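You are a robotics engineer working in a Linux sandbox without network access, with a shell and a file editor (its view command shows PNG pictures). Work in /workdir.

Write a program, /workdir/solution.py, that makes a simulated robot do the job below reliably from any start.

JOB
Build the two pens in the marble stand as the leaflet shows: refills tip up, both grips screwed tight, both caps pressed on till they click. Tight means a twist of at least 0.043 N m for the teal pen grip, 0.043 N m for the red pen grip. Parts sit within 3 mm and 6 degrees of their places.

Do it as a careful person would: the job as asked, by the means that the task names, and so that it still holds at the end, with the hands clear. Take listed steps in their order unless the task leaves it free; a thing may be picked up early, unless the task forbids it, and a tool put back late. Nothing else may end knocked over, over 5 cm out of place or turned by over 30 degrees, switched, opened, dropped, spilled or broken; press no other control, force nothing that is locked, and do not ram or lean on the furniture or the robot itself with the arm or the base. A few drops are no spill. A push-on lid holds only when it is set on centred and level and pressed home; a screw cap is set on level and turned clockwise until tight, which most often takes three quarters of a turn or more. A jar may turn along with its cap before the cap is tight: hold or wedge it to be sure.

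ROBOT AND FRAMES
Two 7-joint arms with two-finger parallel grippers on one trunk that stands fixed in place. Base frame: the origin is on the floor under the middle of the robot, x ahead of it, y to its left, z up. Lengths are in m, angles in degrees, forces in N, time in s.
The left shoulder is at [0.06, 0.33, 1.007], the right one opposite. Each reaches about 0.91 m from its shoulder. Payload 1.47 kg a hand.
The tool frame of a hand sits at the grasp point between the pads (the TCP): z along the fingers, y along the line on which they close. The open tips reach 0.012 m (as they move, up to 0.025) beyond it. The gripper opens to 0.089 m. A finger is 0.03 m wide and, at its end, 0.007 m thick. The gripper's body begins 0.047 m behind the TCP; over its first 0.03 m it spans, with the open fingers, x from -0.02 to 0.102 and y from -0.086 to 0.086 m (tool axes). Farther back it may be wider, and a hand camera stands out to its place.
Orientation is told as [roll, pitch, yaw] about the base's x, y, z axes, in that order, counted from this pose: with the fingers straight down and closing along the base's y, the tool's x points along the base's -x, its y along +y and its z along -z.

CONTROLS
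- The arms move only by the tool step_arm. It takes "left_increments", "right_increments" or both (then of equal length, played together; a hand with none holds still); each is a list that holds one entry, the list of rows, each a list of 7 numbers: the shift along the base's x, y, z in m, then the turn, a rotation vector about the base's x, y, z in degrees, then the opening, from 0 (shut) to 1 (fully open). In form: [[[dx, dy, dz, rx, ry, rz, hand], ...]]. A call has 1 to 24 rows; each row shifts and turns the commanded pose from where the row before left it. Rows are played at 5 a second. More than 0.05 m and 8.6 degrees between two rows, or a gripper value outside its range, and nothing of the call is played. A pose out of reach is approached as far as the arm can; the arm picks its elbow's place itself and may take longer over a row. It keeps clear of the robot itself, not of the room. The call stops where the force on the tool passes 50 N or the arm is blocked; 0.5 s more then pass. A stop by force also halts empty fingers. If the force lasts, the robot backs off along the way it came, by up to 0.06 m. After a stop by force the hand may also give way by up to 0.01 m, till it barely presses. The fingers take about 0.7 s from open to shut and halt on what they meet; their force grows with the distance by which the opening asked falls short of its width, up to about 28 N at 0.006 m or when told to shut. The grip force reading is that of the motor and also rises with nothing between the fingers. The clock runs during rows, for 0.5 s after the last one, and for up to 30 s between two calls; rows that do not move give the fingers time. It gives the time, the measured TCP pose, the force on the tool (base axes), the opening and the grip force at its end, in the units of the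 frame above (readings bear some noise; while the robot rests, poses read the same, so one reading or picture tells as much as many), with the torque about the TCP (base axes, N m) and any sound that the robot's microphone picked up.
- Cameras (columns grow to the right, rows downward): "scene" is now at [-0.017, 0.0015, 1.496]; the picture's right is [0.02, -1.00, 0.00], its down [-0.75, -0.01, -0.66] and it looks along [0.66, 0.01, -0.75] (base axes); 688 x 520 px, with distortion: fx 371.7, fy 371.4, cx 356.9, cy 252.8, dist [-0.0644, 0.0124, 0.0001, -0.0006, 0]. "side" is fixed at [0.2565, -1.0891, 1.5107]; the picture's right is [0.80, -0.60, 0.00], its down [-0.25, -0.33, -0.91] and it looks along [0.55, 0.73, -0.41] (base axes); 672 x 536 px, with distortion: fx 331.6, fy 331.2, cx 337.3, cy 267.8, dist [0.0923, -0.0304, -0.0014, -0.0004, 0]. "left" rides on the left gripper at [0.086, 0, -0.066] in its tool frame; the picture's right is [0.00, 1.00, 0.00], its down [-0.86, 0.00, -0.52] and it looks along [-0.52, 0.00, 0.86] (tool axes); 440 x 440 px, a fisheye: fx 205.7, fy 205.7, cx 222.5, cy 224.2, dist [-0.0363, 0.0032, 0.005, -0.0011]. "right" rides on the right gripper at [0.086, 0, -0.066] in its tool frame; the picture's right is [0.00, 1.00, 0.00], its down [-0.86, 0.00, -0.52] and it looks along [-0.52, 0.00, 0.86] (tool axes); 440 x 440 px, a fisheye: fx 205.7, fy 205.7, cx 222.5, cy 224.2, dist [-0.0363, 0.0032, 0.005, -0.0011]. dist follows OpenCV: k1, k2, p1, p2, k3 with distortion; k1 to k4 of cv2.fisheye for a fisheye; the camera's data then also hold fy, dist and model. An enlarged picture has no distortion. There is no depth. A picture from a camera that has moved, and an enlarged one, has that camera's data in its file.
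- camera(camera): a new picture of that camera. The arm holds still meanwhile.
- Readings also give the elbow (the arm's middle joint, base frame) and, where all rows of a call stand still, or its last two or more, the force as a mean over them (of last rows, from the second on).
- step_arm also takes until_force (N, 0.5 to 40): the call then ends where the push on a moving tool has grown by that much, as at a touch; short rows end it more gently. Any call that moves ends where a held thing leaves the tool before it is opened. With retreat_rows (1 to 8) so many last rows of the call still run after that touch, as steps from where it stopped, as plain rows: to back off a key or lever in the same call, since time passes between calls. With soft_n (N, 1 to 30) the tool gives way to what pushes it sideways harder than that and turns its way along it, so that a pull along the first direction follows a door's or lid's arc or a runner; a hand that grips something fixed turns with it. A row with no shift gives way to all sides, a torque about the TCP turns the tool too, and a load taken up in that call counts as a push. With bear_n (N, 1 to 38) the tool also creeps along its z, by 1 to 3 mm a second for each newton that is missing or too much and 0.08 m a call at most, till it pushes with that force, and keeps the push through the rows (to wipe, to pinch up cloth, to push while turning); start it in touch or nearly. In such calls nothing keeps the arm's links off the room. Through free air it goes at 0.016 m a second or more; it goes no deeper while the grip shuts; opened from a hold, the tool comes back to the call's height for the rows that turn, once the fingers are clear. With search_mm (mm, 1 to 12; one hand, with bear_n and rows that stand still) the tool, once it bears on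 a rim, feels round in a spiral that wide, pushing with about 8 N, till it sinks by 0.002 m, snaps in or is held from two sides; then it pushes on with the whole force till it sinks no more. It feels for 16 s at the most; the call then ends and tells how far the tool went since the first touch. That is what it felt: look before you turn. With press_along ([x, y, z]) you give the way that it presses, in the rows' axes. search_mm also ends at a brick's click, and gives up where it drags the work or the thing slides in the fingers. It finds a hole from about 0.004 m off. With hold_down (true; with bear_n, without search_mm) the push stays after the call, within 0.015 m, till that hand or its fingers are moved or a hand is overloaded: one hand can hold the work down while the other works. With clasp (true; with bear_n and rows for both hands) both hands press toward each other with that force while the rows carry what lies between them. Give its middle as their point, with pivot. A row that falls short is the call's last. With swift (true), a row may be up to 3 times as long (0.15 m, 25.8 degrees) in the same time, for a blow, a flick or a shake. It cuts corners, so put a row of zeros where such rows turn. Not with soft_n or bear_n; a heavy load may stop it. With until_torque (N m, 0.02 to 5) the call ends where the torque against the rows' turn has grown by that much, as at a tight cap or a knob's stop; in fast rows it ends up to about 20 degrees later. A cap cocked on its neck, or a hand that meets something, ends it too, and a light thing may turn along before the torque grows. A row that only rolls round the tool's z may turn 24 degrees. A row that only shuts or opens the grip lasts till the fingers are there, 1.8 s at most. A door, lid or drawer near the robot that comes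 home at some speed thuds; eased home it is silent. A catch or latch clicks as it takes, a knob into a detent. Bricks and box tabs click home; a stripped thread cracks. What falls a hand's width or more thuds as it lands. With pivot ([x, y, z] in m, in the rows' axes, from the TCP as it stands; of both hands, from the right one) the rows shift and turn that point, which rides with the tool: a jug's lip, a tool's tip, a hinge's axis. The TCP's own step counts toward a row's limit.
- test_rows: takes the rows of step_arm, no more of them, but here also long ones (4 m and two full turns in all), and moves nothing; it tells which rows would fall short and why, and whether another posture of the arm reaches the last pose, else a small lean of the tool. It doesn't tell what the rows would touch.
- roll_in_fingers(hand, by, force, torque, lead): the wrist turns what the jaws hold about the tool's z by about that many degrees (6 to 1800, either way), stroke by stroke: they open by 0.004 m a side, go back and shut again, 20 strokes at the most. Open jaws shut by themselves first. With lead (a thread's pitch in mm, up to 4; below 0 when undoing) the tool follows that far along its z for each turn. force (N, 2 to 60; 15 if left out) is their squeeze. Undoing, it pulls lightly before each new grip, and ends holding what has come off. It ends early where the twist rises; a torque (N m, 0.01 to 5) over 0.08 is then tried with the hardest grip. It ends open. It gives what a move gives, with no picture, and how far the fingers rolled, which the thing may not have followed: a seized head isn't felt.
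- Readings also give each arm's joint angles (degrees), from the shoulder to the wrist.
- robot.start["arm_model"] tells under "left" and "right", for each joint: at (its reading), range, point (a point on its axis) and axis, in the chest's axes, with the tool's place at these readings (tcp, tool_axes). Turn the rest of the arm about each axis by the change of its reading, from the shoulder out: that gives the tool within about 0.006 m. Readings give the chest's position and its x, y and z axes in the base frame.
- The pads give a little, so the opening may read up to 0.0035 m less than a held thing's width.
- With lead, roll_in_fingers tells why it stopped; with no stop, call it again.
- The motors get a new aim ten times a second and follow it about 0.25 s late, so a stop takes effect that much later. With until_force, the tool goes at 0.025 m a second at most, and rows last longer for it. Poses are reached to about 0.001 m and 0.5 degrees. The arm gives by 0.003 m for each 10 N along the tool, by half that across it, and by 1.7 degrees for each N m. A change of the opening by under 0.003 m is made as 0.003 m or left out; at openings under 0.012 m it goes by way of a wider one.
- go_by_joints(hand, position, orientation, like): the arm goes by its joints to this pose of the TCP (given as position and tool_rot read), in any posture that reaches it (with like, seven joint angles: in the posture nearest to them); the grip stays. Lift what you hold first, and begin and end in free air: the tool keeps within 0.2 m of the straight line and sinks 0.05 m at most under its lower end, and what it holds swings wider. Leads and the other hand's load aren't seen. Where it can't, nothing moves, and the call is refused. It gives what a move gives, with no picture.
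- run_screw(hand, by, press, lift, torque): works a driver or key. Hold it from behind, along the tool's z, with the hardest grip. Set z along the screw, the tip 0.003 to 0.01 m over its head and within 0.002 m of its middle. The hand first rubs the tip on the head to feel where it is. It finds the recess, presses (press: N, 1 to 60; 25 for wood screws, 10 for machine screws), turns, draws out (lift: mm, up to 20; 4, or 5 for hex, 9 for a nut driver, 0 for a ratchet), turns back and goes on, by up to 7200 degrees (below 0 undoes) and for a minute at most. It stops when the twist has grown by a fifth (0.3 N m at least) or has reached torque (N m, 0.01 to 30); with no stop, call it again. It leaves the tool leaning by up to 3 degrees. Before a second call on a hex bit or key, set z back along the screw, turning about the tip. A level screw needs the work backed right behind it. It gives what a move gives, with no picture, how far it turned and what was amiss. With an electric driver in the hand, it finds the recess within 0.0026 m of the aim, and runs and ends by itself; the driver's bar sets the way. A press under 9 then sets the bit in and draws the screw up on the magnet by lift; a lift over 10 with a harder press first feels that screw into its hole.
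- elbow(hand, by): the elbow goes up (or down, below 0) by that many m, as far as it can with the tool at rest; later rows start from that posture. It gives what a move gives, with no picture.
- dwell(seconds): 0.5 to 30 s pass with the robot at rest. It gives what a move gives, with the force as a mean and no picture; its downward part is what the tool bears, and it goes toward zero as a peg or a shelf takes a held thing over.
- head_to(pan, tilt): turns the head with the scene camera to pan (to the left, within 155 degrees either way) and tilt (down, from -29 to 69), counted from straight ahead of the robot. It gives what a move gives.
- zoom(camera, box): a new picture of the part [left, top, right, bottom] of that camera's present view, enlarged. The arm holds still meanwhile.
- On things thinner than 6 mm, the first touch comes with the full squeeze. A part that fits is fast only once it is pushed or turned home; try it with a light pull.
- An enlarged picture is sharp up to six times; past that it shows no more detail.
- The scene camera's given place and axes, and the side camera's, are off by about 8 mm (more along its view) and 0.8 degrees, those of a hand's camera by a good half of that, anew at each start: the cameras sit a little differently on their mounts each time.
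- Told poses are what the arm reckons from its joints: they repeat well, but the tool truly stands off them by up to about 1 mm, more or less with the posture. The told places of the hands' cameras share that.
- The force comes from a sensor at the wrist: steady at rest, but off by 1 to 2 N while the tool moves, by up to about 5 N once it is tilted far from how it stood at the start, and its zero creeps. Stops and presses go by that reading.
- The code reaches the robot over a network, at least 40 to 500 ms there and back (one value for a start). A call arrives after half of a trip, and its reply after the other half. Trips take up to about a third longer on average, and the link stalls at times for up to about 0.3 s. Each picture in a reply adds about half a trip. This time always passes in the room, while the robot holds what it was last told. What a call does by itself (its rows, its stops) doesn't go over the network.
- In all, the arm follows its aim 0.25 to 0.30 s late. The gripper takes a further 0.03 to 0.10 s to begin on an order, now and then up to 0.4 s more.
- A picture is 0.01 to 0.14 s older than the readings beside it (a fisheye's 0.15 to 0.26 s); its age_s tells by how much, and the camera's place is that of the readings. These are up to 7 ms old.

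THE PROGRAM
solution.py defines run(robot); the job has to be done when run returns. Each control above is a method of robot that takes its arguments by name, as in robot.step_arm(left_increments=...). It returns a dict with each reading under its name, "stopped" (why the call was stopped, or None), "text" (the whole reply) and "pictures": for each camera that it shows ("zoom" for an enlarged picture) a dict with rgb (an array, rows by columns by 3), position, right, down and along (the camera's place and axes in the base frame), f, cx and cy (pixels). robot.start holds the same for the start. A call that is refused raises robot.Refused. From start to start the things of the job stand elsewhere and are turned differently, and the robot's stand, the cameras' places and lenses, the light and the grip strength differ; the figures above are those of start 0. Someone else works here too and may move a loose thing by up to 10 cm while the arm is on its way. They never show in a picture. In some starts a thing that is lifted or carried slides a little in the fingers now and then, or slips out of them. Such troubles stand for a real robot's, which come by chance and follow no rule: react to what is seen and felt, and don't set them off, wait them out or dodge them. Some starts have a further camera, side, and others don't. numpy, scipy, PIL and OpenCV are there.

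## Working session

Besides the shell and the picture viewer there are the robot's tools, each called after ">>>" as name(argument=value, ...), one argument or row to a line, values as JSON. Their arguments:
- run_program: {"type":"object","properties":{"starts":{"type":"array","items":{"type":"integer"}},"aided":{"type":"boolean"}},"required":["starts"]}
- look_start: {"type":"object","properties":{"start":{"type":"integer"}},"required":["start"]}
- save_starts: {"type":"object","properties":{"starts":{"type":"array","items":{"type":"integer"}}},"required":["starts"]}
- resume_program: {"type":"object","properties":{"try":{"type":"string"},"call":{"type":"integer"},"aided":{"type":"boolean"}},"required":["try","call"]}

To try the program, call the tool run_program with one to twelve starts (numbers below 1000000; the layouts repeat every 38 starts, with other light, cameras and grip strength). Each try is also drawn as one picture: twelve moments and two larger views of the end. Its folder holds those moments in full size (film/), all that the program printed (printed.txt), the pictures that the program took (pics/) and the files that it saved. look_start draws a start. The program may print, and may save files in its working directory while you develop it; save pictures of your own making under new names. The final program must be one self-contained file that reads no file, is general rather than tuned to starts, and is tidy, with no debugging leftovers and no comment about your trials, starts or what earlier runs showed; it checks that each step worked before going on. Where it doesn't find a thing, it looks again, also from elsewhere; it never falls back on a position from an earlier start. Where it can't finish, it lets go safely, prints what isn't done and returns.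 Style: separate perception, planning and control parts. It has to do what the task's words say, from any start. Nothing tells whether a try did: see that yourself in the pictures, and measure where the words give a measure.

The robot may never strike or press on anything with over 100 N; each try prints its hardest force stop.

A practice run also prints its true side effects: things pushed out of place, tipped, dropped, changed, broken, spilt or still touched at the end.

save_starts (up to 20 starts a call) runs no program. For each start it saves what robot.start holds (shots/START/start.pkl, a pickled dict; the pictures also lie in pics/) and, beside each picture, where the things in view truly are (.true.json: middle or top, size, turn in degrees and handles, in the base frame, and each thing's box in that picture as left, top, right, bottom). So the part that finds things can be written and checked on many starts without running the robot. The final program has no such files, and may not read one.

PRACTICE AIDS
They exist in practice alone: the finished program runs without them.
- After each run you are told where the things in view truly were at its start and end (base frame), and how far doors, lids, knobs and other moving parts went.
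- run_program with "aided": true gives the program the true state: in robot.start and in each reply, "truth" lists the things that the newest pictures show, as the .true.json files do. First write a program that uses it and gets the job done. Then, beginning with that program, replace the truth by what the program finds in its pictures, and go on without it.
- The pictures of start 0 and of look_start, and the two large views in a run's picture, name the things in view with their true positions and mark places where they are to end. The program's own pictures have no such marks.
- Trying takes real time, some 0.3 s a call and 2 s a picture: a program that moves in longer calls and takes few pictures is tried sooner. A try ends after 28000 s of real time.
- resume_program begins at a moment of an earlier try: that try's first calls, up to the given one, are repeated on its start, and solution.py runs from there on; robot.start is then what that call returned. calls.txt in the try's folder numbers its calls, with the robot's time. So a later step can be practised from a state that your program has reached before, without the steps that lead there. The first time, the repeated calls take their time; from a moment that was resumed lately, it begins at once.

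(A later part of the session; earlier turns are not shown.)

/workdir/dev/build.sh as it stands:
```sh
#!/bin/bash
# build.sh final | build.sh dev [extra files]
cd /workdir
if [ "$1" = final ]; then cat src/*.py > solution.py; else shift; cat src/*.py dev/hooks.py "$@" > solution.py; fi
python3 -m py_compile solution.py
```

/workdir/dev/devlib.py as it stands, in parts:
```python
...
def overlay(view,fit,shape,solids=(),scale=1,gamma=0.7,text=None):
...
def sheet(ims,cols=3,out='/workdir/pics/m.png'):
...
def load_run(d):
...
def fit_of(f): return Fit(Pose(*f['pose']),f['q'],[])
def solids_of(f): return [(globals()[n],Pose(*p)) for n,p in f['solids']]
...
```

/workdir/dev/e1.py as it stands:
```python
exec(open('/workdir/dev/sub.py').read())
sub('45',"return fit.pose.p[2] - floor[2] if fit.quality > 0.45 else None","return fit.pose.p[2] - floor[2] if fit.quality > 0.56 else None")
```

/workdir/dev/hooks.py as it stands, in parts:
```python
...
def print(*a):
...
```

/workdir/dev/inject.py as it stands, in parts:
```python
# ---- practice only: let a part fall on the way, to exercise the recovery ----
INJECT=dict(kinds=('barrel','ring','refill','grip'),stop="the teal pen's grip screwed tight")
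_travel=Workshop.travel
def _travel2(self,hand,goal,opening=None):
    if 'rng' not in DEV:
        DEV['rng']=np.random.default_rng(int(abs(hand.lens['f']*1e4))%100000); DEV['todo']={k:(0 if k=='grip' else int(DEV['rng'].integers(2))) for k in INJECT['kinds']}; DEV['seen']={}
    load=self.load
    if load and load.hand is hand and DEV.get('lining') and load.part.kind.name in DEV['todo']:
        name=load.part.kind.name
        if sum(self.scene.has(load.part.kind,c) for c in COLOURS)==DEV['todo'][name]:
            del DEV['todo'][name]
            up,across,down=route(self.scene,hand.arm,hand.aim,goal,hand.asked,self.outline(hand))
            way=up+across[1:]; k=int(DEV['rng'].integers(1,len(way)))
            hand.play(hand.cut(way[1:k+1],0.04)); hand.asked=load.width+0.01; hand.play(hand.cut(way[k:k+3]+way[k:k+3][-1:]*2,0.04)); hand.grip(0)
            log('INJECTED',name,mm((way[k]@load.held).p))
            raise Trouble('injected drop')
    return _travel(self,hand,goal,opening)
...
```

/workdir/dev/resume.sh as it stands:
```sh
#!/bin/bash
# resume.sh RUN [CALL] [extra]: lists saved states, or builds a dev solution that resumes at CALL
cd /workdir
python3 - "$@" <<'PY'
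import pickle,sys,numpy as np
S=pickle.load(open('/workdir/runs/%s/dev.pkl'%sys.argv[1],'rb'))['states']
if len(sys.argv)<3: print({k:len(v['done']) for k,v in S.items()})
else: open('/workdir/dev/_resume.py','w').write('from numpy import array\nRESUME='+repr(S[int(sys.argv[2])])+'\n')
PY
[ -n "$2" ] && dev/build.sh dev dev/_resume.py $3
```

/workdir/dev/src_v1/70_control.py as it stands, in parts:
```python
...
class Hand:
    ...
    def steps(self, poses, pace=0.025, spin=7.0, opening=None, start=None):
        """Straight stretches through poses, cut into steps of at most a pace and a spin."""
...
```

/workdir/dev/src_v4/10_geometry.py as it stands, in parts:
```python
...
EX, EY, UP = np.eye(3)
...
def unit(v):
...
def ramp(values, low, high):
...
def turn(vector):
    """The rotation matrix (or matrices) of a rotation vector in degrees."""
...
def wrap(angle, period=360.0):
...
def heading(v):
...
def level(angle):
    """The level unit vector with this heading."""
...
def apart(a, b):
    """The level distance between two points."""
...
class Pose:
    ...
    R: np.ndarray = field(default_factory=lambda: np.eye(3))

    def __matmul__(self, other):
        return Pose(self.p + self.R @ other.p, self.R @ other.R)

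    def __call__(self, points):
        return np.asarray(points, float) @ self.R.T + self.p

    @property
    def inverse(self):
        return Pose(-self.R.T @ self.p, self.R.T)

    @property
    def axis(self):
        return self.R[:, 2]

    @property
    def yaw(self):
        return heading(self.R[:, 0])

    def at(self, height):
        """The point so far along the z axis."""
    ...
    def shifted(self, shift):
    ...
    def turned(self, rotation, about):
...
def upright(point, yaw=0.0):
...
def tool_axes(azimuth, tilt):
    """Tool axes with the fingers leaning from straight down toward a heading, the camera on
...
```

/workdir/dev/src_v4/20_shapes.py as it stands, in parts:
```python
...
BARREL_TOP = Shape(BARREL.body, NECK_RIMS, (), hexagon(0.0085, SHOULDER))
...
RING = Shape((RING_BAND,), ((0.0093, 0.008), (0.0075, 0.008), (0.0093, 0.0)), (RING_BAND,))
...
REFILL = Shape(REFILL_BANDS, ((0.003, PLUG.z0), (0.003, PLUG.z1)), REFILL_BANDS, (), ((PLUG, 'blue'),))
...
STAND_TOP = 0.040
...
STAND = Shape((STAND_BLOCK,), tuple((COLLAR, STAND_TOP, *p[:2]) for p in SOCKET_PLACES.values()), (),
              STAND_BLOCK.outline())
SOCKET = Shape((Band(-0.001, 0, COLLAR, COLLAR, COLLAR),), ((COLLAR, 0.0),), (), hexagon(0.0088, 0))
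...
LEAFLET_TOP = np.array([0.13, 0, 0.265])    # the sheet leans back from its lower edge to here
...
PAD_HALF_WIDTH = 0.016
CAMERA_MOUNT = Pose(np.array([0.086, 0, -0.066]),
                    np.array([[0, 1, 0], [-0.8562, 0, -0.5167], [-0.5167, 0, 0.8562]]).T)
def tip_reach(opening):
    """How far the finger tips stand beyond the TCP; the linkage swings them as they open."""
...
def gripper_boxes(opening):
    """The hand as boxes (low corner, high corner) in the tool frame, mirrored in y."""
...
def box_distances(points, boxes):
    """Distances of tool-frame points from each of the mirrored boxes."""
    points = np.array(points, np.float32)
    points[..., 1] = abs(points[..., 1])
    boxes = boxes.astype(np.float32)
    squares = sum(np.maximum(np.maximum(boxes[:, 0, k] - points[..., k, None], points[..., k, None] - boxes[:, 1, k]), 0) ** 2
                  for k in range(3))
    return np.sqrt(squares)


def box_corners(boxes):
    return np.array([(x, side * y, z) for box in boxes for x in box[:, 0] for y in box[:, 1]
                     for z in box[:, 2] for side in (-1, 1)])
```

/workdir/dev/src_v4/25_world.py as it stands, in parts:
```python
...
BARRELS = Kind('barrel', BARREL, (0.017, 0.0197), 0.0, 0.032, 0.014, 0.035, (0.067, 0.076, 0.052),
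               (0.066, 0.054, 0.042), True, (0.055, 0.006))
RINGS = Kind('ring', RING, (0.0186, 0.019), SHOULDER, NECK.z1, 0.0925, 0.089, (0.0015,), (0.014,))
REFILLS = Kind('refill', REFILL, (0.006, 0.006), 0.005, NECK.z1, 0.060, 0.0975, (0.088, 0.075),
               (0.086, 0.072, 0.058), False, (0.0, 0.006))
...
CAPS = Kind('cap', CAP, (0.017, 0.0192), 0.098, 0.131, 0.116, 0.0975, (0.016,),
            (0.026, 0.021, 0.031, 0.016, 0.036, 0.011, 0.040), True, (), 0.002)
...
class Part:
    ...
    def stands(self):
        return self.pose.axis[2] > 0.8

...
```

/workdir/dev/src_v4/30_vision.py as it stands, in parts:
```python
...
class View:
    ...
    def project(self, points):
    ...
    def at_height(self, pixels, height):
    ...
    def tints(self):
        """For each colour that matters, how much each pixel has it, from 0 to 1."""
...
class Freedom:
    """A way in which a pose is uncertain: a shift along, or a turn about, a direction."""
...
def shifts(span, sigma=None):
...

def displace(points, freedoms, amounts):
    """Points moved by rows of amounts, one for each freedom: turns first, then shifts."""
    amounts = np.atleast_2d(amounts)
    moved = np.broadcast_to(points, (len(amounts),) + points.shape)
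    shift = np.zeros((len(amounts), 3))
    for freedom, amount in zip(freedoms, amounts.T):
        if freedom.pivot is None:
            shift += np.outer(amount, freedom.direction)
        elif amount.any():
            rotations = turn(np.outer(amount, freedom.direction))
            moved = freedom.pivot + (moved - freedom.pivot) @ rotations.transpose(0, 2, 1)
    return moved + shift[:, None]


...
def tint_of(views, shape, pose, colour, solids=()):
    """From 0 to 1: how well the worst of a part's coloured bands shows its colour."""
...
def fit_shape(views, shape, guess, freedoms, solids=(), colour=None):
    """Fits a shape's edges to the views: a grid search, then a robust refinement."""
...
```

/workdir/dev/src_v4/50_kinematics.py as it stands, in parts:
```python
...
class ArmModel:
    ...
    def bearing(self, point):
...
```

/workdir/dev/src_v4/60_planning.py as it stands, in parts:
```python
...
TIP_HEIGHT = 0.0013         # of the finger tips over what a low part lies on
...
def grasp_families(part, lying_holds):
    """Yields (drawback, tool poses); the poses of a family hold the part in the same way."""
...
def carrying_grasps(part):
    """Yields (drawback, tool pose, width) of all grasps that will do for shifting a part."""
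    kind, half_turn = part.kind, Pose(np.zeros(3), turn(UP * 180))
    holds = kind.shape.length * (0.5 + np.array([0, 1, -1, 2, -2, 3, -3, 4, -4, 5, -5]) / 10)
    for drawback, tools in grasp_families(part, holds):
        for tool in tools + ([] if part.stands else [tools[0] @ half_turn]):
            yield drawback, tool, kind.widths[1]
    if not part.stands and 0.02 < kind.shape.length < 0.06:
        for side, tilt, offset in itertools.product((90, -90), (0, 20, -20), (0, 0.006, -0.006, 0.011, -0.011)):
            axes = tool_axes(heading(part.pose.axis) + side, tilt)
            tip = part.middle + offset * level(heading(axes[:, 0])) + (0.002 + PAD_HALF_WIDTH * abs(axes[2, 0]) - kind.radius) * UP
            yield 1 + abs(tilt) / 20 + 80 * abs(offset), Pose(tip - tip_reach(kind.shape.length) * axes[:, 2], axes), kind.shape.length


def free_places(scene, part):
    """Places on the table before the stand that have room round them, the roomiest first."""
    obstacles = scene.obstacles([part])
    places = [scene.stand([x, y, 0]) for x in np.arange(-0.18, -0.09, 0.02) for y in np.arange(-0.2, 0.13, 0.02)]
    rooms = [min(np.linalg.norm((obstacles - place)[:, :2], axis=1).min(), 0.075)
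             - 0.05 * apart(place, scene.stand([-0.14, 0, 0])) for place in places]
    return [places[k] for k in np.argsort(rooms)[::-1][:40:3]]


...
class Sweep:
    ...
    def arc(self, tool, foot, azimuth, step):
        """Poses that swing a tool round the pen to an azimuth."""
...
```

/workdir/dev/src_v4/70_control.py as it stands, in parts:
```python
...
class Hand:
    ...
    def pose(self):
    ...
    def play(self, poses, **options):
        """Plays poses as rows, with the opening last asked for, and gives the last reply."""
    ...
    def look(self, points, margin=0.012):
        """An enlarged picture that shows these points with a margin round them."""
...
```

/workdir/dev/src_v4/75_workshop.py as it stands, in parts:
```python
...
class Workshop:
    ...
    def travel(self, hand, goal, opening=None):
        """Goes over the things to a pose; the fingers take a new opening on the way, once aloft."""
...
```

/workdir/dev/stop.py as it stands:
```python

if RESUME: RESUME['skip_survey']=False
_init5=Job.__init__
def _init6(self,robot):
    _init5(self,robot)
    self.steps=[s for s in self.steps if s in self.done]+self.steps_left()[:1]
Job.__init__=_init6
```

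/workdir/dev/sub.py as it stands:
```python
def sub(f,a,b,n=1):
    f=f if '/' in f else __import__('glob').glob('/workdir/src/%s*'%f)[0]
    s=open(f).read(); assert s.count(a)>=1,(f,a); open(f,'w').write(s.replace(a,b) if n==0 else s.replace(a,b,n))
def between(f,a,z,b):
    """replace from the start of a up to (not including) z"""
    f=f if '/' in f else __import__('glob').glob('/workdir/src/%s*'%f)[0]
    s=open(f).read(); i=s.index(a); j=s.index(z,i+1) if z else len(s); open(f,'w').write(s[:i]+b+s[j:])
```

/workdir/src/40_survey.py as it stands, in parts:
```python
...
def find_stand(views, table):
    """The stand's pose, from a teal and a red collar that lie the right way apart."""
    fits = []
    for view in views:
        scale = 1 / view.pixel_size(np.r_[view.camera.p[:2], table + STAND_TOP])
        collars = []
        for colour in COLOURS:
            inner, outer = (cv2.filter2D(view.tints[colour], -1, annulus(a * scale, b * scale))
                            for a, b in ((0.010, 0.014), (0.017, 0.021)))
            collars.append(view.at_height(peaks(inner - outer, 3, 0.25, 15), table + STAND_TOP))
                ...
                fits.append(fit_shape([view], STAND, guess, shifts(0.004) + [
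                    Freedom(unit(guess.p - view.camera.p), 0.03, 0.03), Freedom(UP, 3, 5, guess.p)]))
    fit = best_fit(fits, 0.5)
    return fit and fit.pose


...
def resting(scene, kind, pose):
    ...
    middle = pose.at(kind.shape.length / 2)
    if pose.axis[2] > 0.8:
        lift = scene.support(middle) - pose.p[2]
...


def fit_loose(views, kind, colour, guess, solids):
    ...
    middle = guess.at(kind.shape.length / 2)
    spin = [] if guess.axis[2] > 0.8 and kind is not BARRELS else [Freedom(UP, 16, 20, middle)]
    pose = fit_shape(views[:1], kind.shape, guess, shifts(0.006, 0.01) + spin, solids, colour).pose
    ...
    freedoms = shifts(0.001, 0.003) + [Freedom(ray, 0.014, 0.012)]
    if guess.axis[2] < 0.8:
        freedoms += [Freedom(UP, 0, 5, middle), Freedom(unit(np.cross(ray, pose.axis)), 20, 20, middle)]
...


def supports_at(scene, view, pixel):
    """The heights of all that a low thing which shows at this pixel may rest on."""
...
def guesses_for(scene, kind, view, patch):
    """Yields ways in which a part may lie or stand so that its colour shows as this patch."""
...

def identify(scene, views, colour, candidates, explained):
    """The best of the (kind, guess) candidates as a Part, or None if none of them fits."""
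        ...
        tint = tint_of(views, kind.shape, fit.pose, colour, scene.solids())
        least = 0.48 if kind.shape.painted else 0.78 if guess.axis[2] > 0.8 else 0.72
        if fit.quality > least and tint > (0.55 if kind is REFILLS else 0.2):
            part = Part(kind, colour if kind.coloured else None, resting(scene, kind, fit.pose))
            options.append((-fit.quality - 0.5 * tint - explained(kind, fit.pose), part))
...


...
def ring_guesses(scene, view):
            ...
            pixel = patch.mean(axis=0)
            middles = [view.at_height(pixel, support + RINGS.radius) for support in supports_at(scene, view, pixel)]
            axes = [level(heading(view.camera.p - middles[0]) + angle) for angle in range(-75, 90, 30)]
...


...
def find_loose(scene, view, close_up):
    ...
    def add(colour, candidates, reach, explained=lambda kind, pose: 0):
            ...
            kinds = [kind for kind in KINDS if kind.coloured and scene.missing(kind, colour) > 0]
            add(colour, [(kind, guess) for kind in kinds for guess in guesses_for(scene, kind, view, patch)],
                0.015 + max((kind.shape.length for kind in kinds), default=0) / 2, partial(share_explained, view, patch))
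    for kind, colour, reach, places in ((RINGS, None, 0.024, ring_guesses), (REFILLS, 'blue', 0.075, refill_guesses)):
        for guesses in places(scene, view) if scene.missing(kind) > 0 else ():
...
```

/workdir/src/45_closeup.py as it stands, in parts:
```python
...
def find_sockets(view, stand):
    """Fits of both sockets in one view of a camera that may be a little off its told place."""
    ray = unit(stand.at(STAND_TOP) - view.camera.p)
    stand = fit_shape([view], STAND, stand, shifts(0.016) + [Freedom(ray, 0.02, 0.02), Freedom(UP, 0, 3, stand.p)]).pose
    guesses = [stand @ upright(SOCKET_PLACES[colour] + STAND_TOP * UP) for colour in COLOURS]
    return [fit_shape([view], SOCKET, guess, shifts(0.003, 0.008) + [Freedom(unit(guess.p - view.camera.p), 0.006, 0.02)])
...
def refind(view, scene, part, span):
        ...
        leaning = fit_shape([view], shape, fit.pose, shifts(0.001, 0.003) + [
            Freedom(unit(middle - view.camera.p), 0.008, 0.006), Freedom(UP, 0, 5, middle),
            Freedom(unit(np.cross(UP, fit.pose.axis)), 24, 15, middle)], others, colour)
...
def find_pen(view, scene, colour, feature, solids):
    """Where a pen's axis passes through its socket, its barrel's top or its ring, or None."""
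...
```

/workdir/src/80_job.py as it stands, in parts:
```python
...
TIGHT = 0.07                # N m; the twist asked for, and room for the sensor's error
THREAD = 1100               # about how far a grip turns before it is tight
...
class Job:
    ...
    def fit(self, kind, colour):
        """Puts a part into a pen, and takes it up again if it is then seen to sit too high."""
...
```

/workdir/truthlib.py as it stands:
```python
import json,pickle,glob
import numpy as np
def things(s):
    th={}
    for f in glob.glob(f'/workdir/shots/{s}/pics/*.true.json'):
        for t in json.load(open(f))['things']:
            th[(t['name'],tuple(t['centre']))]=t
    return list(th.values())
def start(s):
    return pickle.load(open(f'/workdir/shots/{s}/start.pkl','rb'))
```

```bash
cd /workdir && grep "REFILL" runs/030_start214/log.txt | head -44 | cut -c1-140; ls runs/030_start214/pics | head -3;  ls runs/030_start214/pics | wc -l
```

```text
[359 567]   fit16 REFILL q0.00 [589.4, 146.9, 746.2] d [0.7, -2.0, 0.0] ax [0.0, 0.0, 57.3] yaw -8.3 [358]
[359 567]   fit17 REFILL q0.00 [590.7, 147.9, 746.2] d [2.0, -1.0, 0.0] ax [0.0, 0.0, 57.3] yaw -8.3 [359]
[359 567]   fit18 REFILL q0.00 [580.6, 95.5, 746.2] d [-0.7, -2.0, 0.0] ax [0.0, 0.0, 57.3] yaw -8.3 [358]
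[359 567]   fit19 REFILL q0.18 [579.2, 97.4, 746.2] d [-2.0, -0.0, 0.0] ax [0.0, 0.0, 57.3] yaw -8.3 [359]
[363 567]   fit48 REFILL q0.77 [643.0, 8.5, 743.2] d [2.6, -3.1, 0.0] ax [11.1, 56.2, 0.0] yaw 0.0 ['o']
[363 567]   fit49 REFILL q0.00 [640.3, 23.1, 743.2] d [0.0, 0.0, 0.0] ax [0.0, -57.3, 0.0] yaw 0.0 ['o']
[363 567]   fit50 REFILL q0.56 [637.3, 16.7, 740.2] d [-2.6, 0.9, 0.0] ax [0.0, 0.0, 57.3] yaw 0.0 ['o']
[363 567]   fit51 REFILL q0.57 [633.4, -12.7, 783.2] d [-1.0, -1.5, 0.0] ax [12.2, 56.0, 0.0] yaw 0.0 ['o']
[363 567]   fit52 REFILL q0.50 [632.8, 0.8, 783.2] d [-1.6, 0.4, 0.0] ax [-1.3, -57.3, 0.0] yaw 0.0 ['o']
[363 567]   fit53 REFILL q0.82 [635.0, -4.9, 780.2] d [0.9, 2.0, 0.0] ax [0.0, 0.0, 57.3] yaw 0.0 ['o']
[365 567]   fit54 REFILL q0.93 [636.6, -7.6, 780.2] d [1.6, -2.7, 0.0] ax [0.0, 0.0, 57.3] yaw 0.0 [364]
[365 567]   fit55 REFILL q0.81 [634.7, -5.3, 780.7] d [-1.9, 2.3, 0.5] ax [0.0, 0.0, 57.3] yaw 0.0 [364, 365]
[365 567]   fit56 REFILL q0.86 [634.9, -5.6, 780.7] d [0.3, -0.3, 0.0] ax [0.0, 0.0, 57.3] yaw 0.0 [364]
[365 567]   fit57 REFILL q0.82 [634.5, -5.7, 780.7] d [-0.2, -0.5, 0.0] ax [0.0, 0.0, 57.3] yaw 0.0 [365]
[365 567]   fit58 REFILL q0.00 [650.3, 3.1, 743.2] d [7.3, -5.4, 0.0] ax [9.0, 56.6, 0.0] yaw 0.0 [364]
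[365 567]   fit59 REFILL q0.34 [647.1, 5.6, 745.6] d [-3.2, 2.5, 2.4] ax [7.0, 55.3, 13.4] yaw 82.1 [364, 365]
[365 567]   fit60 REFILL q0.00 [647.8, 7.1, 745.6] d [0.8, 1.5, 0.0] ax [7.0, 55.3, 13.4] yaw 82.1 [364]
[365 567]   fit61 REFILL q0.39 [645.9, 5.7, 745.6] d [-1.1, 0.2, 0.0] ax [7.0, 55.3, 13.4] yaw 82.1 [365]
[375 587]   fit77 REFILL q0.00 [589.7, 147.7, 746.2] d [1.3, -1.3, 0.0] ax [0.0, 0.0, 57.3] yaw -8.3 [374]
[375 587]   fit78 REFILL q0.00 [588.4, 147.0, 746.2] d [0.0, -2.0, 0.0] ax [0.0, 0.0, 57.3] yaw -8.3 [375]
[375 587]   fit79 REFILL q0.00 [582.9, 97.6, 746.2] d [2.0, 0.0, 0.0] ax [0.0, 0.0, 57.3] yaw -8.3 [374]
[375 587]   fit80 REFILL q0.19 [583.4, 97.7, 746.2] d [2.6, 0.1, 0.0] ax [0.0, 0.0, 57.3] yaw -8.3 [375]
[379 587]   fit109 REFILL q0.00 [630.8, 32.0, 743.2] d [0.0, 0.0, 0.0] ax [7.2, -56.8, 0.0] yaw 0.0 ['o']
[379 587]   fit110 REFILL q0.50 [633.2, 23.6, 743.2] d [1.0, 3.0, 0.0] ax [-3.7, 57.2, 0.0] yaw 0.0 ['o']
[379 587]   fit111 REFILL q0.65 [633.9, 20.9, 740.2] d [2.2, -3.2, 0.0] ax [0.0, 0.0, 57.3] yaw 0.0 ['o']
[379 587]   fit112 REFILL q0.52 [634.3, -4.0, 783.2] d [0.5, -4.2, 0.0] ax [-1.7, -57.3, 0.0] yaw 0.0 ['o']
[379 587]   fit113 REFILL q0.55 [636.1, -13.7, 783.2] d [0.9, -2.5, 0.0] ax [-4.2, 57.1, 0.0] yaw 0.0 ['o']
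[379 587]   fit114 REFILL q0.69 [635.5, -5.0, 780.2] d [0.8, 2.7, 0.0] ax [0.0, 0.0, 57.3] yaw 0.0 ['o']
[381 587]   fit115 REFILL q0.82 [636.0, -7.2, 780.2] d [0.6, -2.2, 0.0] ax [0.0, 0.0, 57.3] yaw 0.0 [380]
[381 587]   fit116 REFILL q0.81 [635.4, -9.8, 784.7] d [-0.6, -2.6, 4.5] ax [0.0, 0.0, 57.3] yaw 0.0 [380, 381]
[381 587]   fit117 REFILL q0.65 [635.6, -10.0, 784.7] d [0.2, -0.2, 0.0] ax [0.0, 0.0, 57.3] yaw 0.0 [380]
[381 587]   fit118 REFILL q0.93 [635.2, -9.3, 784.7] d [-0.2, 0.4, 0.0] ax [0.0, 0.0, 57.3] yaw 0.0 [381]
[381 587]   fit119 REFILL q0.23 [629.0, 18.1, 740.2] d [-4.9, -2.8, 0.0] ax [0.0, 0.0, 57.3] yaw 0.0 [380]
[381 587]   fit120 REFILL q0.59 [632.1, 24.2, 754.0] d [3.1, 6.0, 13.8] ax [0.0, 0.0, 57.3] yaw 0.0 [380, 381]
[381 587]   fit121 REFILL q0.30 [632.0, 23.0, 754.0] d [-0.1, -1.2, 0.0] ax [0.0, 0.0, 57.3] yaw 0.0 [380]
[381 587]   fit122 REFILL q0.91 [632.1, 24.1, 754.0] d [0.1, -0.1, 0.0] ax [0.0, 0.0, 57.3] yaw 0.0 [381]
[391 607]   fit140 REFILL q0.00 [587.2, 146.9, 746.2] d [-1.0, -2.0, 0.0] ax [0.0, 0.0, 57.3] yaw -8.2 [390]
[391 607]   fit141 REFILL q0.00 [586.2, 147.9, 746.2] d [-2.0, -1.0, 0.0] ax [0.0, 0.0, 57.3] yaw -8.2 [391]
[391 607]   fit142 REFILL q0.00 [578.8, 95.4, 746.2] d [-2.0, -2.0, 0.0] ax [0.0, 0.0, 57.3] yaw -8.2 [390]
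[391 607]   fit143 REFILL q0.20 [578.9, 97.4, 746.2] d [-1.9, -0.0, 0.0] ax [0.0, 0.0, 57.3] yaw -8.2 [391]
[395 607]   fit172 REFILL q0.00 [654.7, 16.2, 743.2] d [-2.0, -4.3, 0.0] ax [-44.9, -35.6, 0.0] yaw 0.0 ['o']
[395 607]   fit173 REFILL q0.96 [646.5, 10.2, 743.2] d [-2.9, -1.5, 0.0] ax [36.9, 43.8, 0.0] yaw 0.0 ['o']
[395 607]   fit174 REFILL q0.64 [648.8, 12.5, 740.2] d [-3.0, -2.2, 0.0] ax [0.0, 0.0, 57.3] yaw 0.0 ['o']
[395 607]   fit175 REFILL q0.27 [639.0, -1.6, 783.2] d [0.1, -1.3, 0.0] ax [-44.4, -36.3, 0.0] yaw 0.0 ['o']
394_zoom.json
394_zoom.png
401_zoom.json
632
```

```bash
cd /workdir && python3 - <<'E'
exec(open('/workdir/dev/devlib.py').read())
V,F=load_run('030_start214'); f=[f for f in F if f['n']==55][0]
ims=[]
for t in (364,365):
    v=V[t]; print(tint_of([v],REFILL,Pose(*f['pose']),'blue',solids_of(f)))
    ims.append(overlay(v,fit_of(f),REFILL,solids_of(f),scale=1)); im=v.rgb.astype('u1').copy(); im[v.tints['blue']>.5]=(255,0,255); ims.append(im)
sheet(ims,4)
E
```

```text
0.0
0.602995753288269
```

View /workdir/pics/m.png

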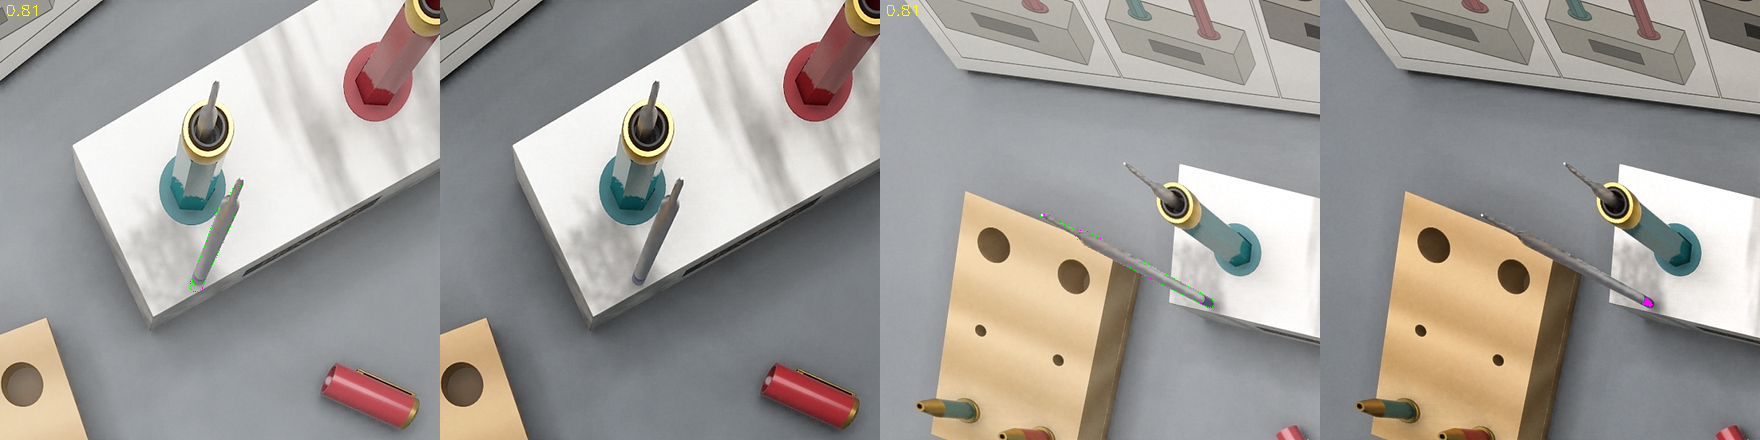

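```bash
cd /workdir && python3 - <<'E'
exec(open('dev/sub.py').read())
sub('40','''        least = 0.48 if kind.shape.painted else 0.78 if guess.axis[2] > 0.8 else 0.72
        if fit.quality > least and tint > (0.55 if kind is REFILLS else 0.2):
''','''        if convincing(kind, fit, tint):
''')
sub('40','def identify(','''def convincing(kind, fit, tint):
    """Whether a fit will do. A ring has no colour to bear it out, and any straight edge is like a lying refill."""
    if kind is RINGS:
        return fit.quality > (0.78 if fit.pose.stands else 0.72)
    return fit.quality > 0.48 and tint > (0.55 if kind is REFILLS and not fit.pose.stands else 0.2)


def identify(''')
sub('10','''    @property
    def yaw(self):''','''    @property
    def stands(self):
        return self.axis[2] > 0.8

    @property
    def yaw(self):''')
sub('25','return self.pose.axis[2] > 0.8','return self.pose.stands')
sub('40','if pose.axis[2] > 0.8:','if pose.stands:')
sub('40','guess.axis[2] > 0.8','guess.stands',0)
sub('40','if guess.axis[2] < 0.8:','if not guess.stands:')
E
grep -n "0\.8\b" src/*.py | grep axis; dev/resume.sh 028_start214 348 dev/stop.py
```

```text
src/10_geometry.py:86:        return self.axis[2] > 0.8
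```

>>> resume_program(
  try="028_start214",
  call=348,
  aided=true,
)

```text
start 214: the program ran to its end; ended at 634 s after 44 calls; force stops 0; side effects: none; picture: runs/031_start214/film.png
truly, at the start (base frame, m): teal pen barrel middle [0.634, 0.089, 0.794], turned -98.0 degrees; brass ring middle [0.581, 0.007, 0.744], turned 140.0 degrees; pen refill middle [0.587, 0.149, 0.809], turned -98.0 degrees; red pen barrel middle [0.641, 0.141, 0.794], turned -98.0 degrees; brass ring middle [0.493, 0.019, 0.744], turned 29.0 degrees; pen refill middle [0.579, 0.098, 0.809], turned -98.0 degrees; teal pen grip middle [0.533, 0.157, 0.78], turned -98.0 degrees; teal pen cap middle [0.532, -0.164, 0.748], turned -54.0 degrees; red pen grip middle [0.525, 0.106, 0.78], turned -98.0 degrees; red pen cap middle [0.548, -0.068, 0.748], turned -49.0 degrees; marble pen stand middle [0.67, -0.065, 0.76], turned -90.0 degrees; peg board middle [0.62, -0.25, 0.752], turned -90.0 degrees; barrel rack middle [0.583, 0.123, 0.754], turned -98.0 degrees
truly, at the end (base frame, m): teal pen barrel middle [0.67, -0.02, 0.796], turned -90.0 degrees; brass ring middle [0.67, -0.02, 0.84], turned 129.0 degrees; pen refill middle [0.67, -0.019, 0.816], turned -107.0 degrees; red pen barrel middle [0.67, -0.11, 0.796], turned -150.0 degrees; brass ring middle [0.67, -0.11, 0.84], turned 3.0 degrees; pen refill middle [0.67, -0.11, 0.816], turned -107.0 degrees; teal pen grip middle [0.533, 0.157, 0.78], turned -98.0 degrees; teal pen cap middle [0.532, -0.164, 0.748], turned -54.0 degrees; red pen grip middle [0.525, 0.106, 0.78], turned -98.0 degrees; red pen cap middle [0.548, -0.068, 0.748], turned -49.0 degrees; leaflet middle [0.546, 0.63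, 0.873], turned 90.0 degrees
clock 633.9 calls 392
```

```bash
cd /workdir && dev/resume.sh 028_start212 343 dev/stop.py
```

```text
(no output)
```

>>> resume_program(
  try="028_start212",
  call=343,
  aided=true,
)

```text
start 212: the program ran to its end; ended at 627 s after 45 calls; force stops 0; side effects: none; picture: runs/032_start212/film.png
truly, at the start (base frame, m): teal pen barrel middle [0.665, 0.271, 0.794], turned -61.0 degrees; brass ring middle [0.487, 0.123, 0.744], turned -121.0 degrees; pen refill middle [0.592, 0.291, 0.809], turned -61.0 degrees; red pen barrel middle [0.64, 0.317, 0.794], turned -61.0 degrees; brass ring middle [0.716, -0.16, 0.744], turned 150.0 degrees; pen refill middle [0.617, 0.245, 0.809], turned -61.0 degrees; teal pen grip middle [0.544, 0.264, 0.78], turned -61.0 degrees; teal pen cap middle [0.535, 0.014, 0.748], turned 129.0 degrees; red pen grip middle [0.569, 0.219, 0.78], turned -61.0 degrees; red pen cap middle [0.505, 0.056, 0.748], turned 139.0 degrees; barrel rack middle [0.604, 0.268, 0.754], turned -61.0 degrees; peg board middle [0.62, -0.1, 0.752], turned -90.0 degrees; marble pen stand middle [0.67, 0.085, 0.76], turned -90.0 degrees; diamond border block middle [0.71, 0.51, 0.752], turned 89.0 degrees; letter w block middle [0.779, 0.434, 0.752], turned 86.0 degrees; letter w block middle [0.779, 0.512, 0.752], turned 87.0 degrees
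truly, at the end (base frame, m): teal pen barrel middle [0.67, 0.129, 0.796], turned -90.0 degrees; brass ring middle [0.67, 0.04, 0.84], turned -126.0 degrees; pen refill middle [0.67, 0.13, 0.816], turned -68.0 degrees; red pen barrel middle [0.67, 0.04, 0.796], turned -91.0 degrees; brass ring middle [0.67, 0.129, 0.84], turned 150.0 degrees; pen refill middle [0.67, 0.04, 0.816], turned 134.0 degrees; teal pen grip middle [0.544, 0.264, 0.78], turned -61.0 degrees; teal pen cap middle [0.535, 0.014, 0.748], turned 129.0 degrees; red pen grip middle [0.569, 0.218, 0.78], turned -61.0 degrees; red pen cap middle [0.505, 0.056, 0.748], turned 139.0 degrees
clock 626.8 calls 388
```

```bash
cd /workdir && dev/build.sh final && python3 dev/lint.py; awk 'length>120 {print FILENAME":"FNR": "length}' src/*.py | wc -l;  awk 'length>120 {print FILENAME":"FNR": "$0}' src/*.py
```

```text
undefined []
unused ['run']
long [358, 1473, 1474, 2132]
22
src/20_shapes.py:162: LEAFLET_SHEET = np.array([s * LEAFLET_TOP + y * EY for s in np.linspace(0, 1, 21) for y in np.linspace(-0.21, 0.21, 36)])
src/20_shapes.py:200:     squares = sum(np.maximum(np.maximum(boxes[:, 0, k] - points[..., k, None], points[..., k, None] - boxes[:, 1, k]), 0) ** 2
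src/25_world.py:91:         found = [part for part in self.loose + self.in_hand if part.kind is kind and (not colour or part.colour == colour)]
src/30_vision.py:77:         gaps = box_distances(self.tool.inverse(self.camera.p - steps[:, None] * toward_eye), gripper_boxes(self.opening)[:7])
src/30_vision.py:219:             return np.concatenate([((view.project(displace(points, here, x * sigmas)[0]) - pixels) * normals).sum(axis=1)
src/40_survey.py:113:         wood = (view.tints['wood'] > 0.5) & (view.rgb.max(axis=2) > 130) | (view.tints['teal'] + view.tints['red'] > 0.5)
src/40_survey.py:118:             if len(pixels) < 1.8 * area and not any(apart(place, fit.pose.p) < 0.02 and fit.quality > 0.7 for fit in fits):
src/40_survey.py:244:         yield [upright(view.at_height(pixel, support + half) - half * UP) for support in supports_at(scene, view, pixel)]
src/40_survey.py:276:                 0.015 + max((kind.shape.length for kind in kinds), default=0) / 2, partial(share_explained, view, patch))
src/45_closeup.py:12:     return [fit_shape([view], SOCKET, guess, shifts(0.003, 0.008) + [Freedom(unit(guess.p - view.camera.p), 0.006, 0.02)])
src/45_closeup.py:60:     freedoms = shifts(0.004) + [Freedom(UP, 0, 0.0003)] + ([Freedom(UP, 4, 4, guess.p)] if feature is BARREL_TOP else [])
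src/50_kinematics.py:35:         return self.upper + self.fore - np.hypot(shoulder[2] + self.wrist_back, np.hypot(*shoulder[:2]) - self.wrist_offset)
src/60_planning.py:15:     return Pose(np.array(point, float), turn(UP * arm.bearing(point)) @ turn([*angles[:2], 0]) @ tool_axes(angles[2], 0))
src/60_planning.py:148:         depths = {0.0035: 0.7, kind.radius - TIP_HEIGHT: 0.0} if kind.radius > 0.008 else {kind.radius - TIP_HEIGHT: 0.0}
src/60_planning.py:244:             tip = part.middle + offset * level(heading(axes[:, 0])) + (0.002 + PAD_HALF_WIDTH * abs(axes[2, 0]) - kind.radius) * UP
src/60_planning.py:245:             yield 1 + abs(tilt) / 20 + 80 * abs(offset), Pose(tip - tip_reach(kind.shape.length) * axes[:, 2], axes), kind.shape.length
src/60_planning.py:306:         return [tool.turned(turn(UP * angle), foot) for angle in np.linspace(0, by, 2 + int(abs(by) / (step + 0.01)))[1:]]
src/60_planning.py:314:             options.append((abs(azimuth + by - end) / 25 + ramp(abs(wrap(azimuth - clip, 180)), 20, 40) + off_centre / 300,
src/75_workshop.py:78:         tiles = [hand.look([(x, y, table) for x in (low[0], high[0]) for y in pair], 0.008) for pair in zip(ys[:-1], ys[1:])]
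src/80_job.py:155:         shop.travel(hand, tool.shifted(forward * (-0.022 if forward @ ((tool @ CAMERA_MOUNT).p - over.p) > -0.015 else 0.022)))
src/80_job.py:166:         floor = find_pen(views[0], scene, colour, {BARRELS: SOCKET, CAPS: RING}.get(kind, BARREL_TOP), [(kind.shape, pose)])
src/80_job.py:255:             met = turned > THREAD and hand.play(sweep.arc(hand.aim, foot, sweep.high - 30, 3), until_torque=TIGHT)['stopped']
```

```bash
cd /workdir && python3 - <<'E'
exec(open('dev/sub.py').read())
sub('20','''LEAFLET_SHEET = np.array([s * LEAFLET_TOP + y * EY for s in np.linspace(0, 1, 21) for y in np.linspace(-0.21, 0.21, 36)])''',
'''LEAFLET_SHEET = np.array([s * LEAFLET_TOP + y * EY
                          for s in np.linspace(0, 1, 21) for y in np.linspace(-0.21, 0.21, 36)])''')
between('20','    boxes = boxes.astype(np.float32)','def box_corners','''    low, high = boxes.astype(np.float32).transpose(1, 2, 0)
    gaps = [np.maximum(low[k] - points[..., k, None], points[..., k, None] - high[k]) for k in range(3)]
    return np.sqrt(sum(np.maximum(gap, 0) ** 2 for gap in gaps))


''')
sub('25','''        found = [part for part in self.loose + self.in_hand if part.kind is kind and (not colour or part.colour == colour)]
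''','''        found = [part for part in self.loose + self.in_hand if part.kind is kind and colour in (None, part.colour)]
''')
sub('30','''        gaps = box_distances(self.tool.inverse(self.camera.p - steps[:, None] * toward_eye), gripper_boxes(self.opening)[:7])
''','''        rays = self.tool.inverse(self.camera.p - steps[:, None] * toward_eye)
        gaps = box_distances(rays, gripper_boxes(self.opening)[:7])
''')
sub('30','''            return np.concatenate([((view.project(displace(points, here, x * sigmas)[0]) - pixels) * normals).sum(axis=1)
                                   for view, points, pixels, normals in matches])
''','''            return np.vstack([(view.project(displace(points, here, x * sigmas)[0]) - pixels) * normals
                              for view, points, pixels, normals in matches]).sum(axis=1)
''')
sub('40','''        wood = (view.tints['wood'] > 0.5) & (view.rgb.max(axis=2) > 130) | (view.tints['teal'] + view.tints['red'] > 0.5)
''','''        wood = (view.tints['wood'] > 0.5) & (view.rgb.max(axis=2) > 130)
        wood |= view.tints['teal'] + view.tints['red'] > 0.5
''')
sub('40','''            if len(pixels) < 1.8 * area and not any(apart(place, fit.pose.p) < 0.02 and fit.quality > 0.7 for fit in fits):
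''','''            known = any(apart(place, fit.pose.p) < 0.02 and fit.quality > 0.7 for fit in fits)
            if len(pixels) < 1.8 * area and not known:
''')
sub('40','''        yield [upright(view.at_height(pixel, support + half) - half * UP) for support in supports_at(scene, view, pixel)]
''','''        yield [upright(view.at_height(pixel, z + half) - half * UP) for z in supports_at(scene, view, pixel)]
''')
sub('40','''middles = [view.at_height(pixel, support + RINGS.radius) for support in supports_at(scene, view, pixel)]''','''middles = [view.at_height(pixel, z + RINGS.radius) for z in supports_at(scene, view, pixel)]''')
sub('40','''            add(colour, [(kind, guess) for kind in kinds for guess in guesses_for(scene, kind, view, patch)],
                0.015 + max((kind.shape.length for kind in kinds), default=0) / 2, partial(share_explained, view, patch))
''','''            candidates = [(kind, guess) for kind in kinds for guess in guesses_for(scene, kind, view, patch)]
            longest = max((kind.shape.length for kind in kinds), default=0)
            add(colour, candidates, longest / 2 + 0.015, partial(share_explained, view, patch))
''')
sub('45','''    return [fit_shape([view], SOCKET, guess, shifts(0.003, 0.008) + [Freedom(unit(guess.p - view.camera.p), 0.006, 0.02)])
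            for guess in guesses]
''','''    return [fit_shape([view], SOCKET, guess, shifts(0.003, 0.008) + [depth(view, guess.p, 0.006, 0.02)])
            for guess in guesses]
''')
sub('45','''    ray = unit(stand.at(STAND_TOP) - view.camera.p)
    stand = fit_shape([view], STAND, stand, shifts(0.016) + [Freedom(ray, 0.02, 0.02), Freedom(UP, 0, 3, stand.p)]).pose
''','''    freedoms = shifts(0.016) + [depth(view, stand.at(STAND_TOP), 0.02, 0.02), Freedom(UP, 0, 3, stand.p)]
    stand = fit_shape([view], STAND, stand, freedoms).pose
''')
sub('45','Freedom(unit(middle - view.camera.p), 0.008, 0.006)','depth(view, middle, 0.008, 0.006)')
sub('40','Freedom(unit(guess.p - view.camera.p), 0.03, 0.03)','depth(view, guess.p, 0.03, 0.03)')
sub('30','''def displace(points''','''def along_sight(view, point, span, sigma):
    return Freedom(unit(point - view.camera.p), span, sigma)


def displace(points''')
sub('45','depth(view','along_sight(view',0); sub('40','depth(view','along_sight(view',0)
sub('45','''    freedoms = shifts(0.004) + [Freedom(UP, 0, 0.0003)] + ([Freedom(UP, 4, 4, guess.p)] if feature is BARREL_TOP else [])
''','''    freedoms = shifts(0.004) + [Freedom(UP, 0, 0.0003)]
    freedoms += [Freedom(UP, 4, 4, guess.p)] if feature is BARREL_TOP else []
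''')
sub('50','''        return self.upper + self.fore - np.hypot(shoulder[2] + self.wrist_back, np.hypot(*shoulder[:2]) - self.wrist_offset)
''','''        stretch = np.hypot(shoulder[2] + self.wrist_back, np.hypot(*shoulder[:2]) - self.wrist_offset)
        return self.upper + self.fore - stretch
''')
sub('60','''    return Pose(np.array(point, float), turn(UP * arm.bearing(point)) @ turn([*angles[:2], 0]) @ tool_axes(angles[2], 0))
''','''    return upright(point, arm.bearing(point)) @ Pose(np.zeros(3), turn([*angles[:2], 0]) @ tool_axes(angles[2], 0))
''')
sub('60','''        depths = {0.0035: 0.7, kind.radius - TIP_HEIGHT: 0.0} if kind.radius > 0.008 else {kind.radius - TIP_HEIGHT: 0.0}
''','''        depths = {0.0035: 0.7} if kind.radius > 0.008 else {}
        depths[kind.radius - TIP_HEIGHT] = 0.0
''')
between('60','    kind, half_turn = part.kind','def free_places','''    kind, length, half_turn = part.kind, part.kind.shape.length, upright(np.zeros(3), 180)
    holds = length * (0.5 + np.array([0, 1, -1, 2, -2, 3, -3, 4, -4, 5, -5]) / 10)
    for drawback, tools in grasp_families(part, holds):
        for tool in tools + ([] if part.stands else [tools[0] @ half_turn]):
            yield drawback, tool, kind.widths[1]
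    if not part.stands and 0.02 < length < 0.06:
        for side, tilt, offset in itertools.product((90, -90), (0, 20, -20), (0, 0.006, -0.006, 0.011, -0.011)):
            axes = tool_axes(heading(part.pose.axis) + side, tilt)
            height = 0.002 + PAD_HALF_WIDTH * abs(axes[2, 0]) - kind.radius
            tip = part.middle + offset * level(heading(axes[:, 0])) + height * UP
            yield 1 + abs(tilt) / 20 + 80 * abs(offset), Pose(tip - tip_reach(length) * axes[:, 2], axes), length


''')
sub('60','''        return [tool.turned(turn(UP * angle), foot) for angle in np.linspace(0, by, 2 + int(abs(by) / (step + 0.01)))[1:]]
''','''        angles = np.linspace(0, by, 2 + int(abs(by) / (step + 0.01)))
        return [tool.turned(turn(UP * angle), foot) for angle in angles[1:]]
''')
sub('60','''            options.append((abs(azimuth + by - end) / 25 + ramp(abs(wrap(azimuth - clip, 180)), 20, 40) + off_centre / 300,
                            azimuth, end))
''','''            on_clip = ramp(abs(wrap(azimuth - clip, 180)), 20, 40)
            options.append((abs(azimuth + by - end) / 25 + on_clip + off_centre / 300, azimuth, end))
''')
sub('75','''        tiles = [hand.look([(x, y, table) for x in (low[0], high[0]) for y in pair], 0.008) for pair in zip(ys[:-1], ys[1:])]
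''','''        tiles = [hand.look([(x, y, table) for x in (low[0], high[0]) for y in pair], 0.008)
                 for pair in zip(ys[:-1], ys[1:])]
''')
sub('80','''        shop.travel(hand, tool.shifted(forward * (-0.022 if forward @ ((tool @ CAMERA_MOUNT).p - over.p) > -0.015 else 0.022)))
''','''        camera_ahead = forward @ ((tool @ CAMERA_MOUNT).p - over.p) > -0.015
        shop.travel(hand, tool.shifted(forward * (-0.022 if camera_ahead else 0.022)))
''')
sub('80','''        floor = find_pen(views[0], scene, colour, {BARRELS: SOCKET, CAPS: RING}.get(kind, BARREL_TOP), [(kind.shape, pose)])
''','''        feature = {BARRELS: SOCKET, CAPS: RING}.get(kind, BARREL_TOP)
        floor = find_pen(views[0], scene, colour, feature, [(kind.shape, pose)])
''')
sub('80','''            met = turned > THREAD and hand.play(sweep.arc(hand.aim, foot, sweep.high - 30, 3), until_torque=TIGHT)['stopped']
''','''            trial = sweep.arc(hand.aim, foot, sweep.high - 30, 3)
            met = turned > THREAD and hand.play(trial, until_torque=TIGHT)['stopped']
''')
sub('/workdir/dev/inject.py',"int(abs(hand.lens['f']*1e4))%100000","int(abs(hand.correction.p).sum()*1e9)%100000")
sub('/workdir/dev/inject.py','''INJECT=dict(kinds=('barrel','ring','refill','grip'),stop="the teal pen's grip screwed tight")''','''INJECT=dict(kinds=('cap',),stop=None)''')
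E
awk 'length>120 {print FILENAME":"FNR": "$0}' src/*.py; dev/build.sh final && python3 dev/lint.py; cat dev/p1.py | head -40
```

```text
undefined []
unused ['run']
long []
exec(open('/workdir/dev/devlib.py').read())
sys.path.insert(0,'/workdir')
from truthlib import *
import time
STANDS={0:(.67,.035),1:(.67,.035),4:(.77,-.065),6:(.77,-.015),13:(.67,.035),23:(.72,-.015),29:(.77,-.015)}
def truth_scene(T,s=None):
    sc=Scene(); g=lambda n:[t for t in T if n in t['name']]
    S=g('marble'); sc.stand=upright([*(S[0]['centre'][:2] if S else STANDS[s]),.74])
    for t in g('barrel rack'): sc.rack=upright([*t['centre'][:2],.74],t['yaw']+90)
    for t in g('peg board'): sc.board=upright([*t['centre'][:2],.74],t['yaw']+90)
    L=[t for t in g('leaflet') if abs(t['centre'][1]-sc.stand.p[1])<.15]
    for t in L: sc.leaflet=upright([*t['centre'][:2],.74],wrap(t['yaw']+90,180))@upright([-.0965,0,0])
    if not L: sc.leaflet=sc.stand@upright([.08,.02,0])
    if sc.rack:
        for k,cols in((BARRELS,('red','teal')),(REFILLS,(None,None)),(GRIPS,('teal','red'))):
            for c,y in zip(cols,RACK_COLUMNS): sc.loose.append(Part(k,c,sc.rack@upright([k.slot[0],y,k.slot[1]])))
    for t in g('brass ring'): sc.loose.append(Part(RINGS,None,upright(np.array(t['centre'])-UP*.004)))
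    for t in g('pen cap'):
        c=np.array(t['centre'],float); tl=np.radians(t['tilt']); ax=level(t['yaw']-90)*np.sin(tl)+UP*np.cos(tl)
        if t['tilt']==90: c[2]=.7485 if c[2]<.755 else .7605
        sc.loose.append(Part(CAPS,t['name'].split()[0],lying(c-ax*.024,ax)))
    return sc
if __name__=='__main__':
  for s in map(int,sys.argv[1:]) if sys.argv[1:] else range(38):
    sc=truth_scene(things(s),s); st=start(s); arms=[ArmModel(st,x) for x in SIDES]; A=dict(zip(SIDES,arms))
    o='%2d'%s; t0=time.time()
    for k in KINDS:
        o+=' |'
        for c in COLOURS:
            sup=sc.supply(k,c)
            if not sup: o+=' ---'; sc.pens[c].append(Part(k,c,sc.in_pen(c,k.seat))); continue
            pk=plan_pick(sc,arms,sup,c)
            if pk:
                tilt=angle_between(pk.held.axis,-UP); o+=' %s%d'%(pk.side[0],round(tilt))
                cost=A[pk.side].strain(pk.tool)+plan_placing(sc,A[pk.side],pk.part,pk.held,c)[0]
                if cost>3: o+='(%.0f)'%cost
            else:
                sh=plan_shift(sc,arms,sup,c); o+=' NONE' if not sh[0] else ' shift(%s w%d gap%.1f to %s)'%(sh[0].side[0],sh[0].width*1000,sh[0].gap*1000,(sh[1].p[:2]*1000).round())
            part=pk.part if pk else sup[0]
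            sc.loose.remove(part); part.pose=sc.in_pen(c,k.seat); sc.pens[c].append(part)
```

```bash
cd /workdir && python3 dev/p1.py 29 31 33 34 35 36 37 | cut -c1-200; dev/build.sh dev dev/inject.py
```

```text
29 | l22 l30 | r30 r22 | r30 r30 | r30[l37:120] r22[r30:120] | r78[l30:100] l78[r37:120] 3s
31 | r22 r22 | l22 --- | r22 r22 | r22[r22:140] r14[r0:240] | shift(r w48 gap7.0 to [556. -65.])[r15:120] r78[r0:240] 6s
33 | l22 l22 | l14 l14 | r30 l22 | r30[l8:160] r22[r30:140] | r78[l15:160] r78[r30:140] 6s
34 | l22 l22 | l22 l14 | l22 l22 | l14[l0:240] l14[l15:140] | l78[l0:240] l78[l22:140] 4s
35 | l22 l22 | r22 l22 | r30 l22 | r30[l22:140] r22[r22:160] | shift(r w48 gap7.0 to [556. -75.])[l22:140] l78[r15:140] 5s
36 | l14 l14 | r14 --- | r22 r22 | r22[l0:240] r22[l0:240] | r78[l0:240] l78[l0:240] 5s
37 | l22 l30 | l30 r14 | r30 r22 | r22[r22:140] r22[r0:240] | shift(r w48 gap7.0 to [ 583. -122.])[r30:140] r78[r0:240] 7s
```

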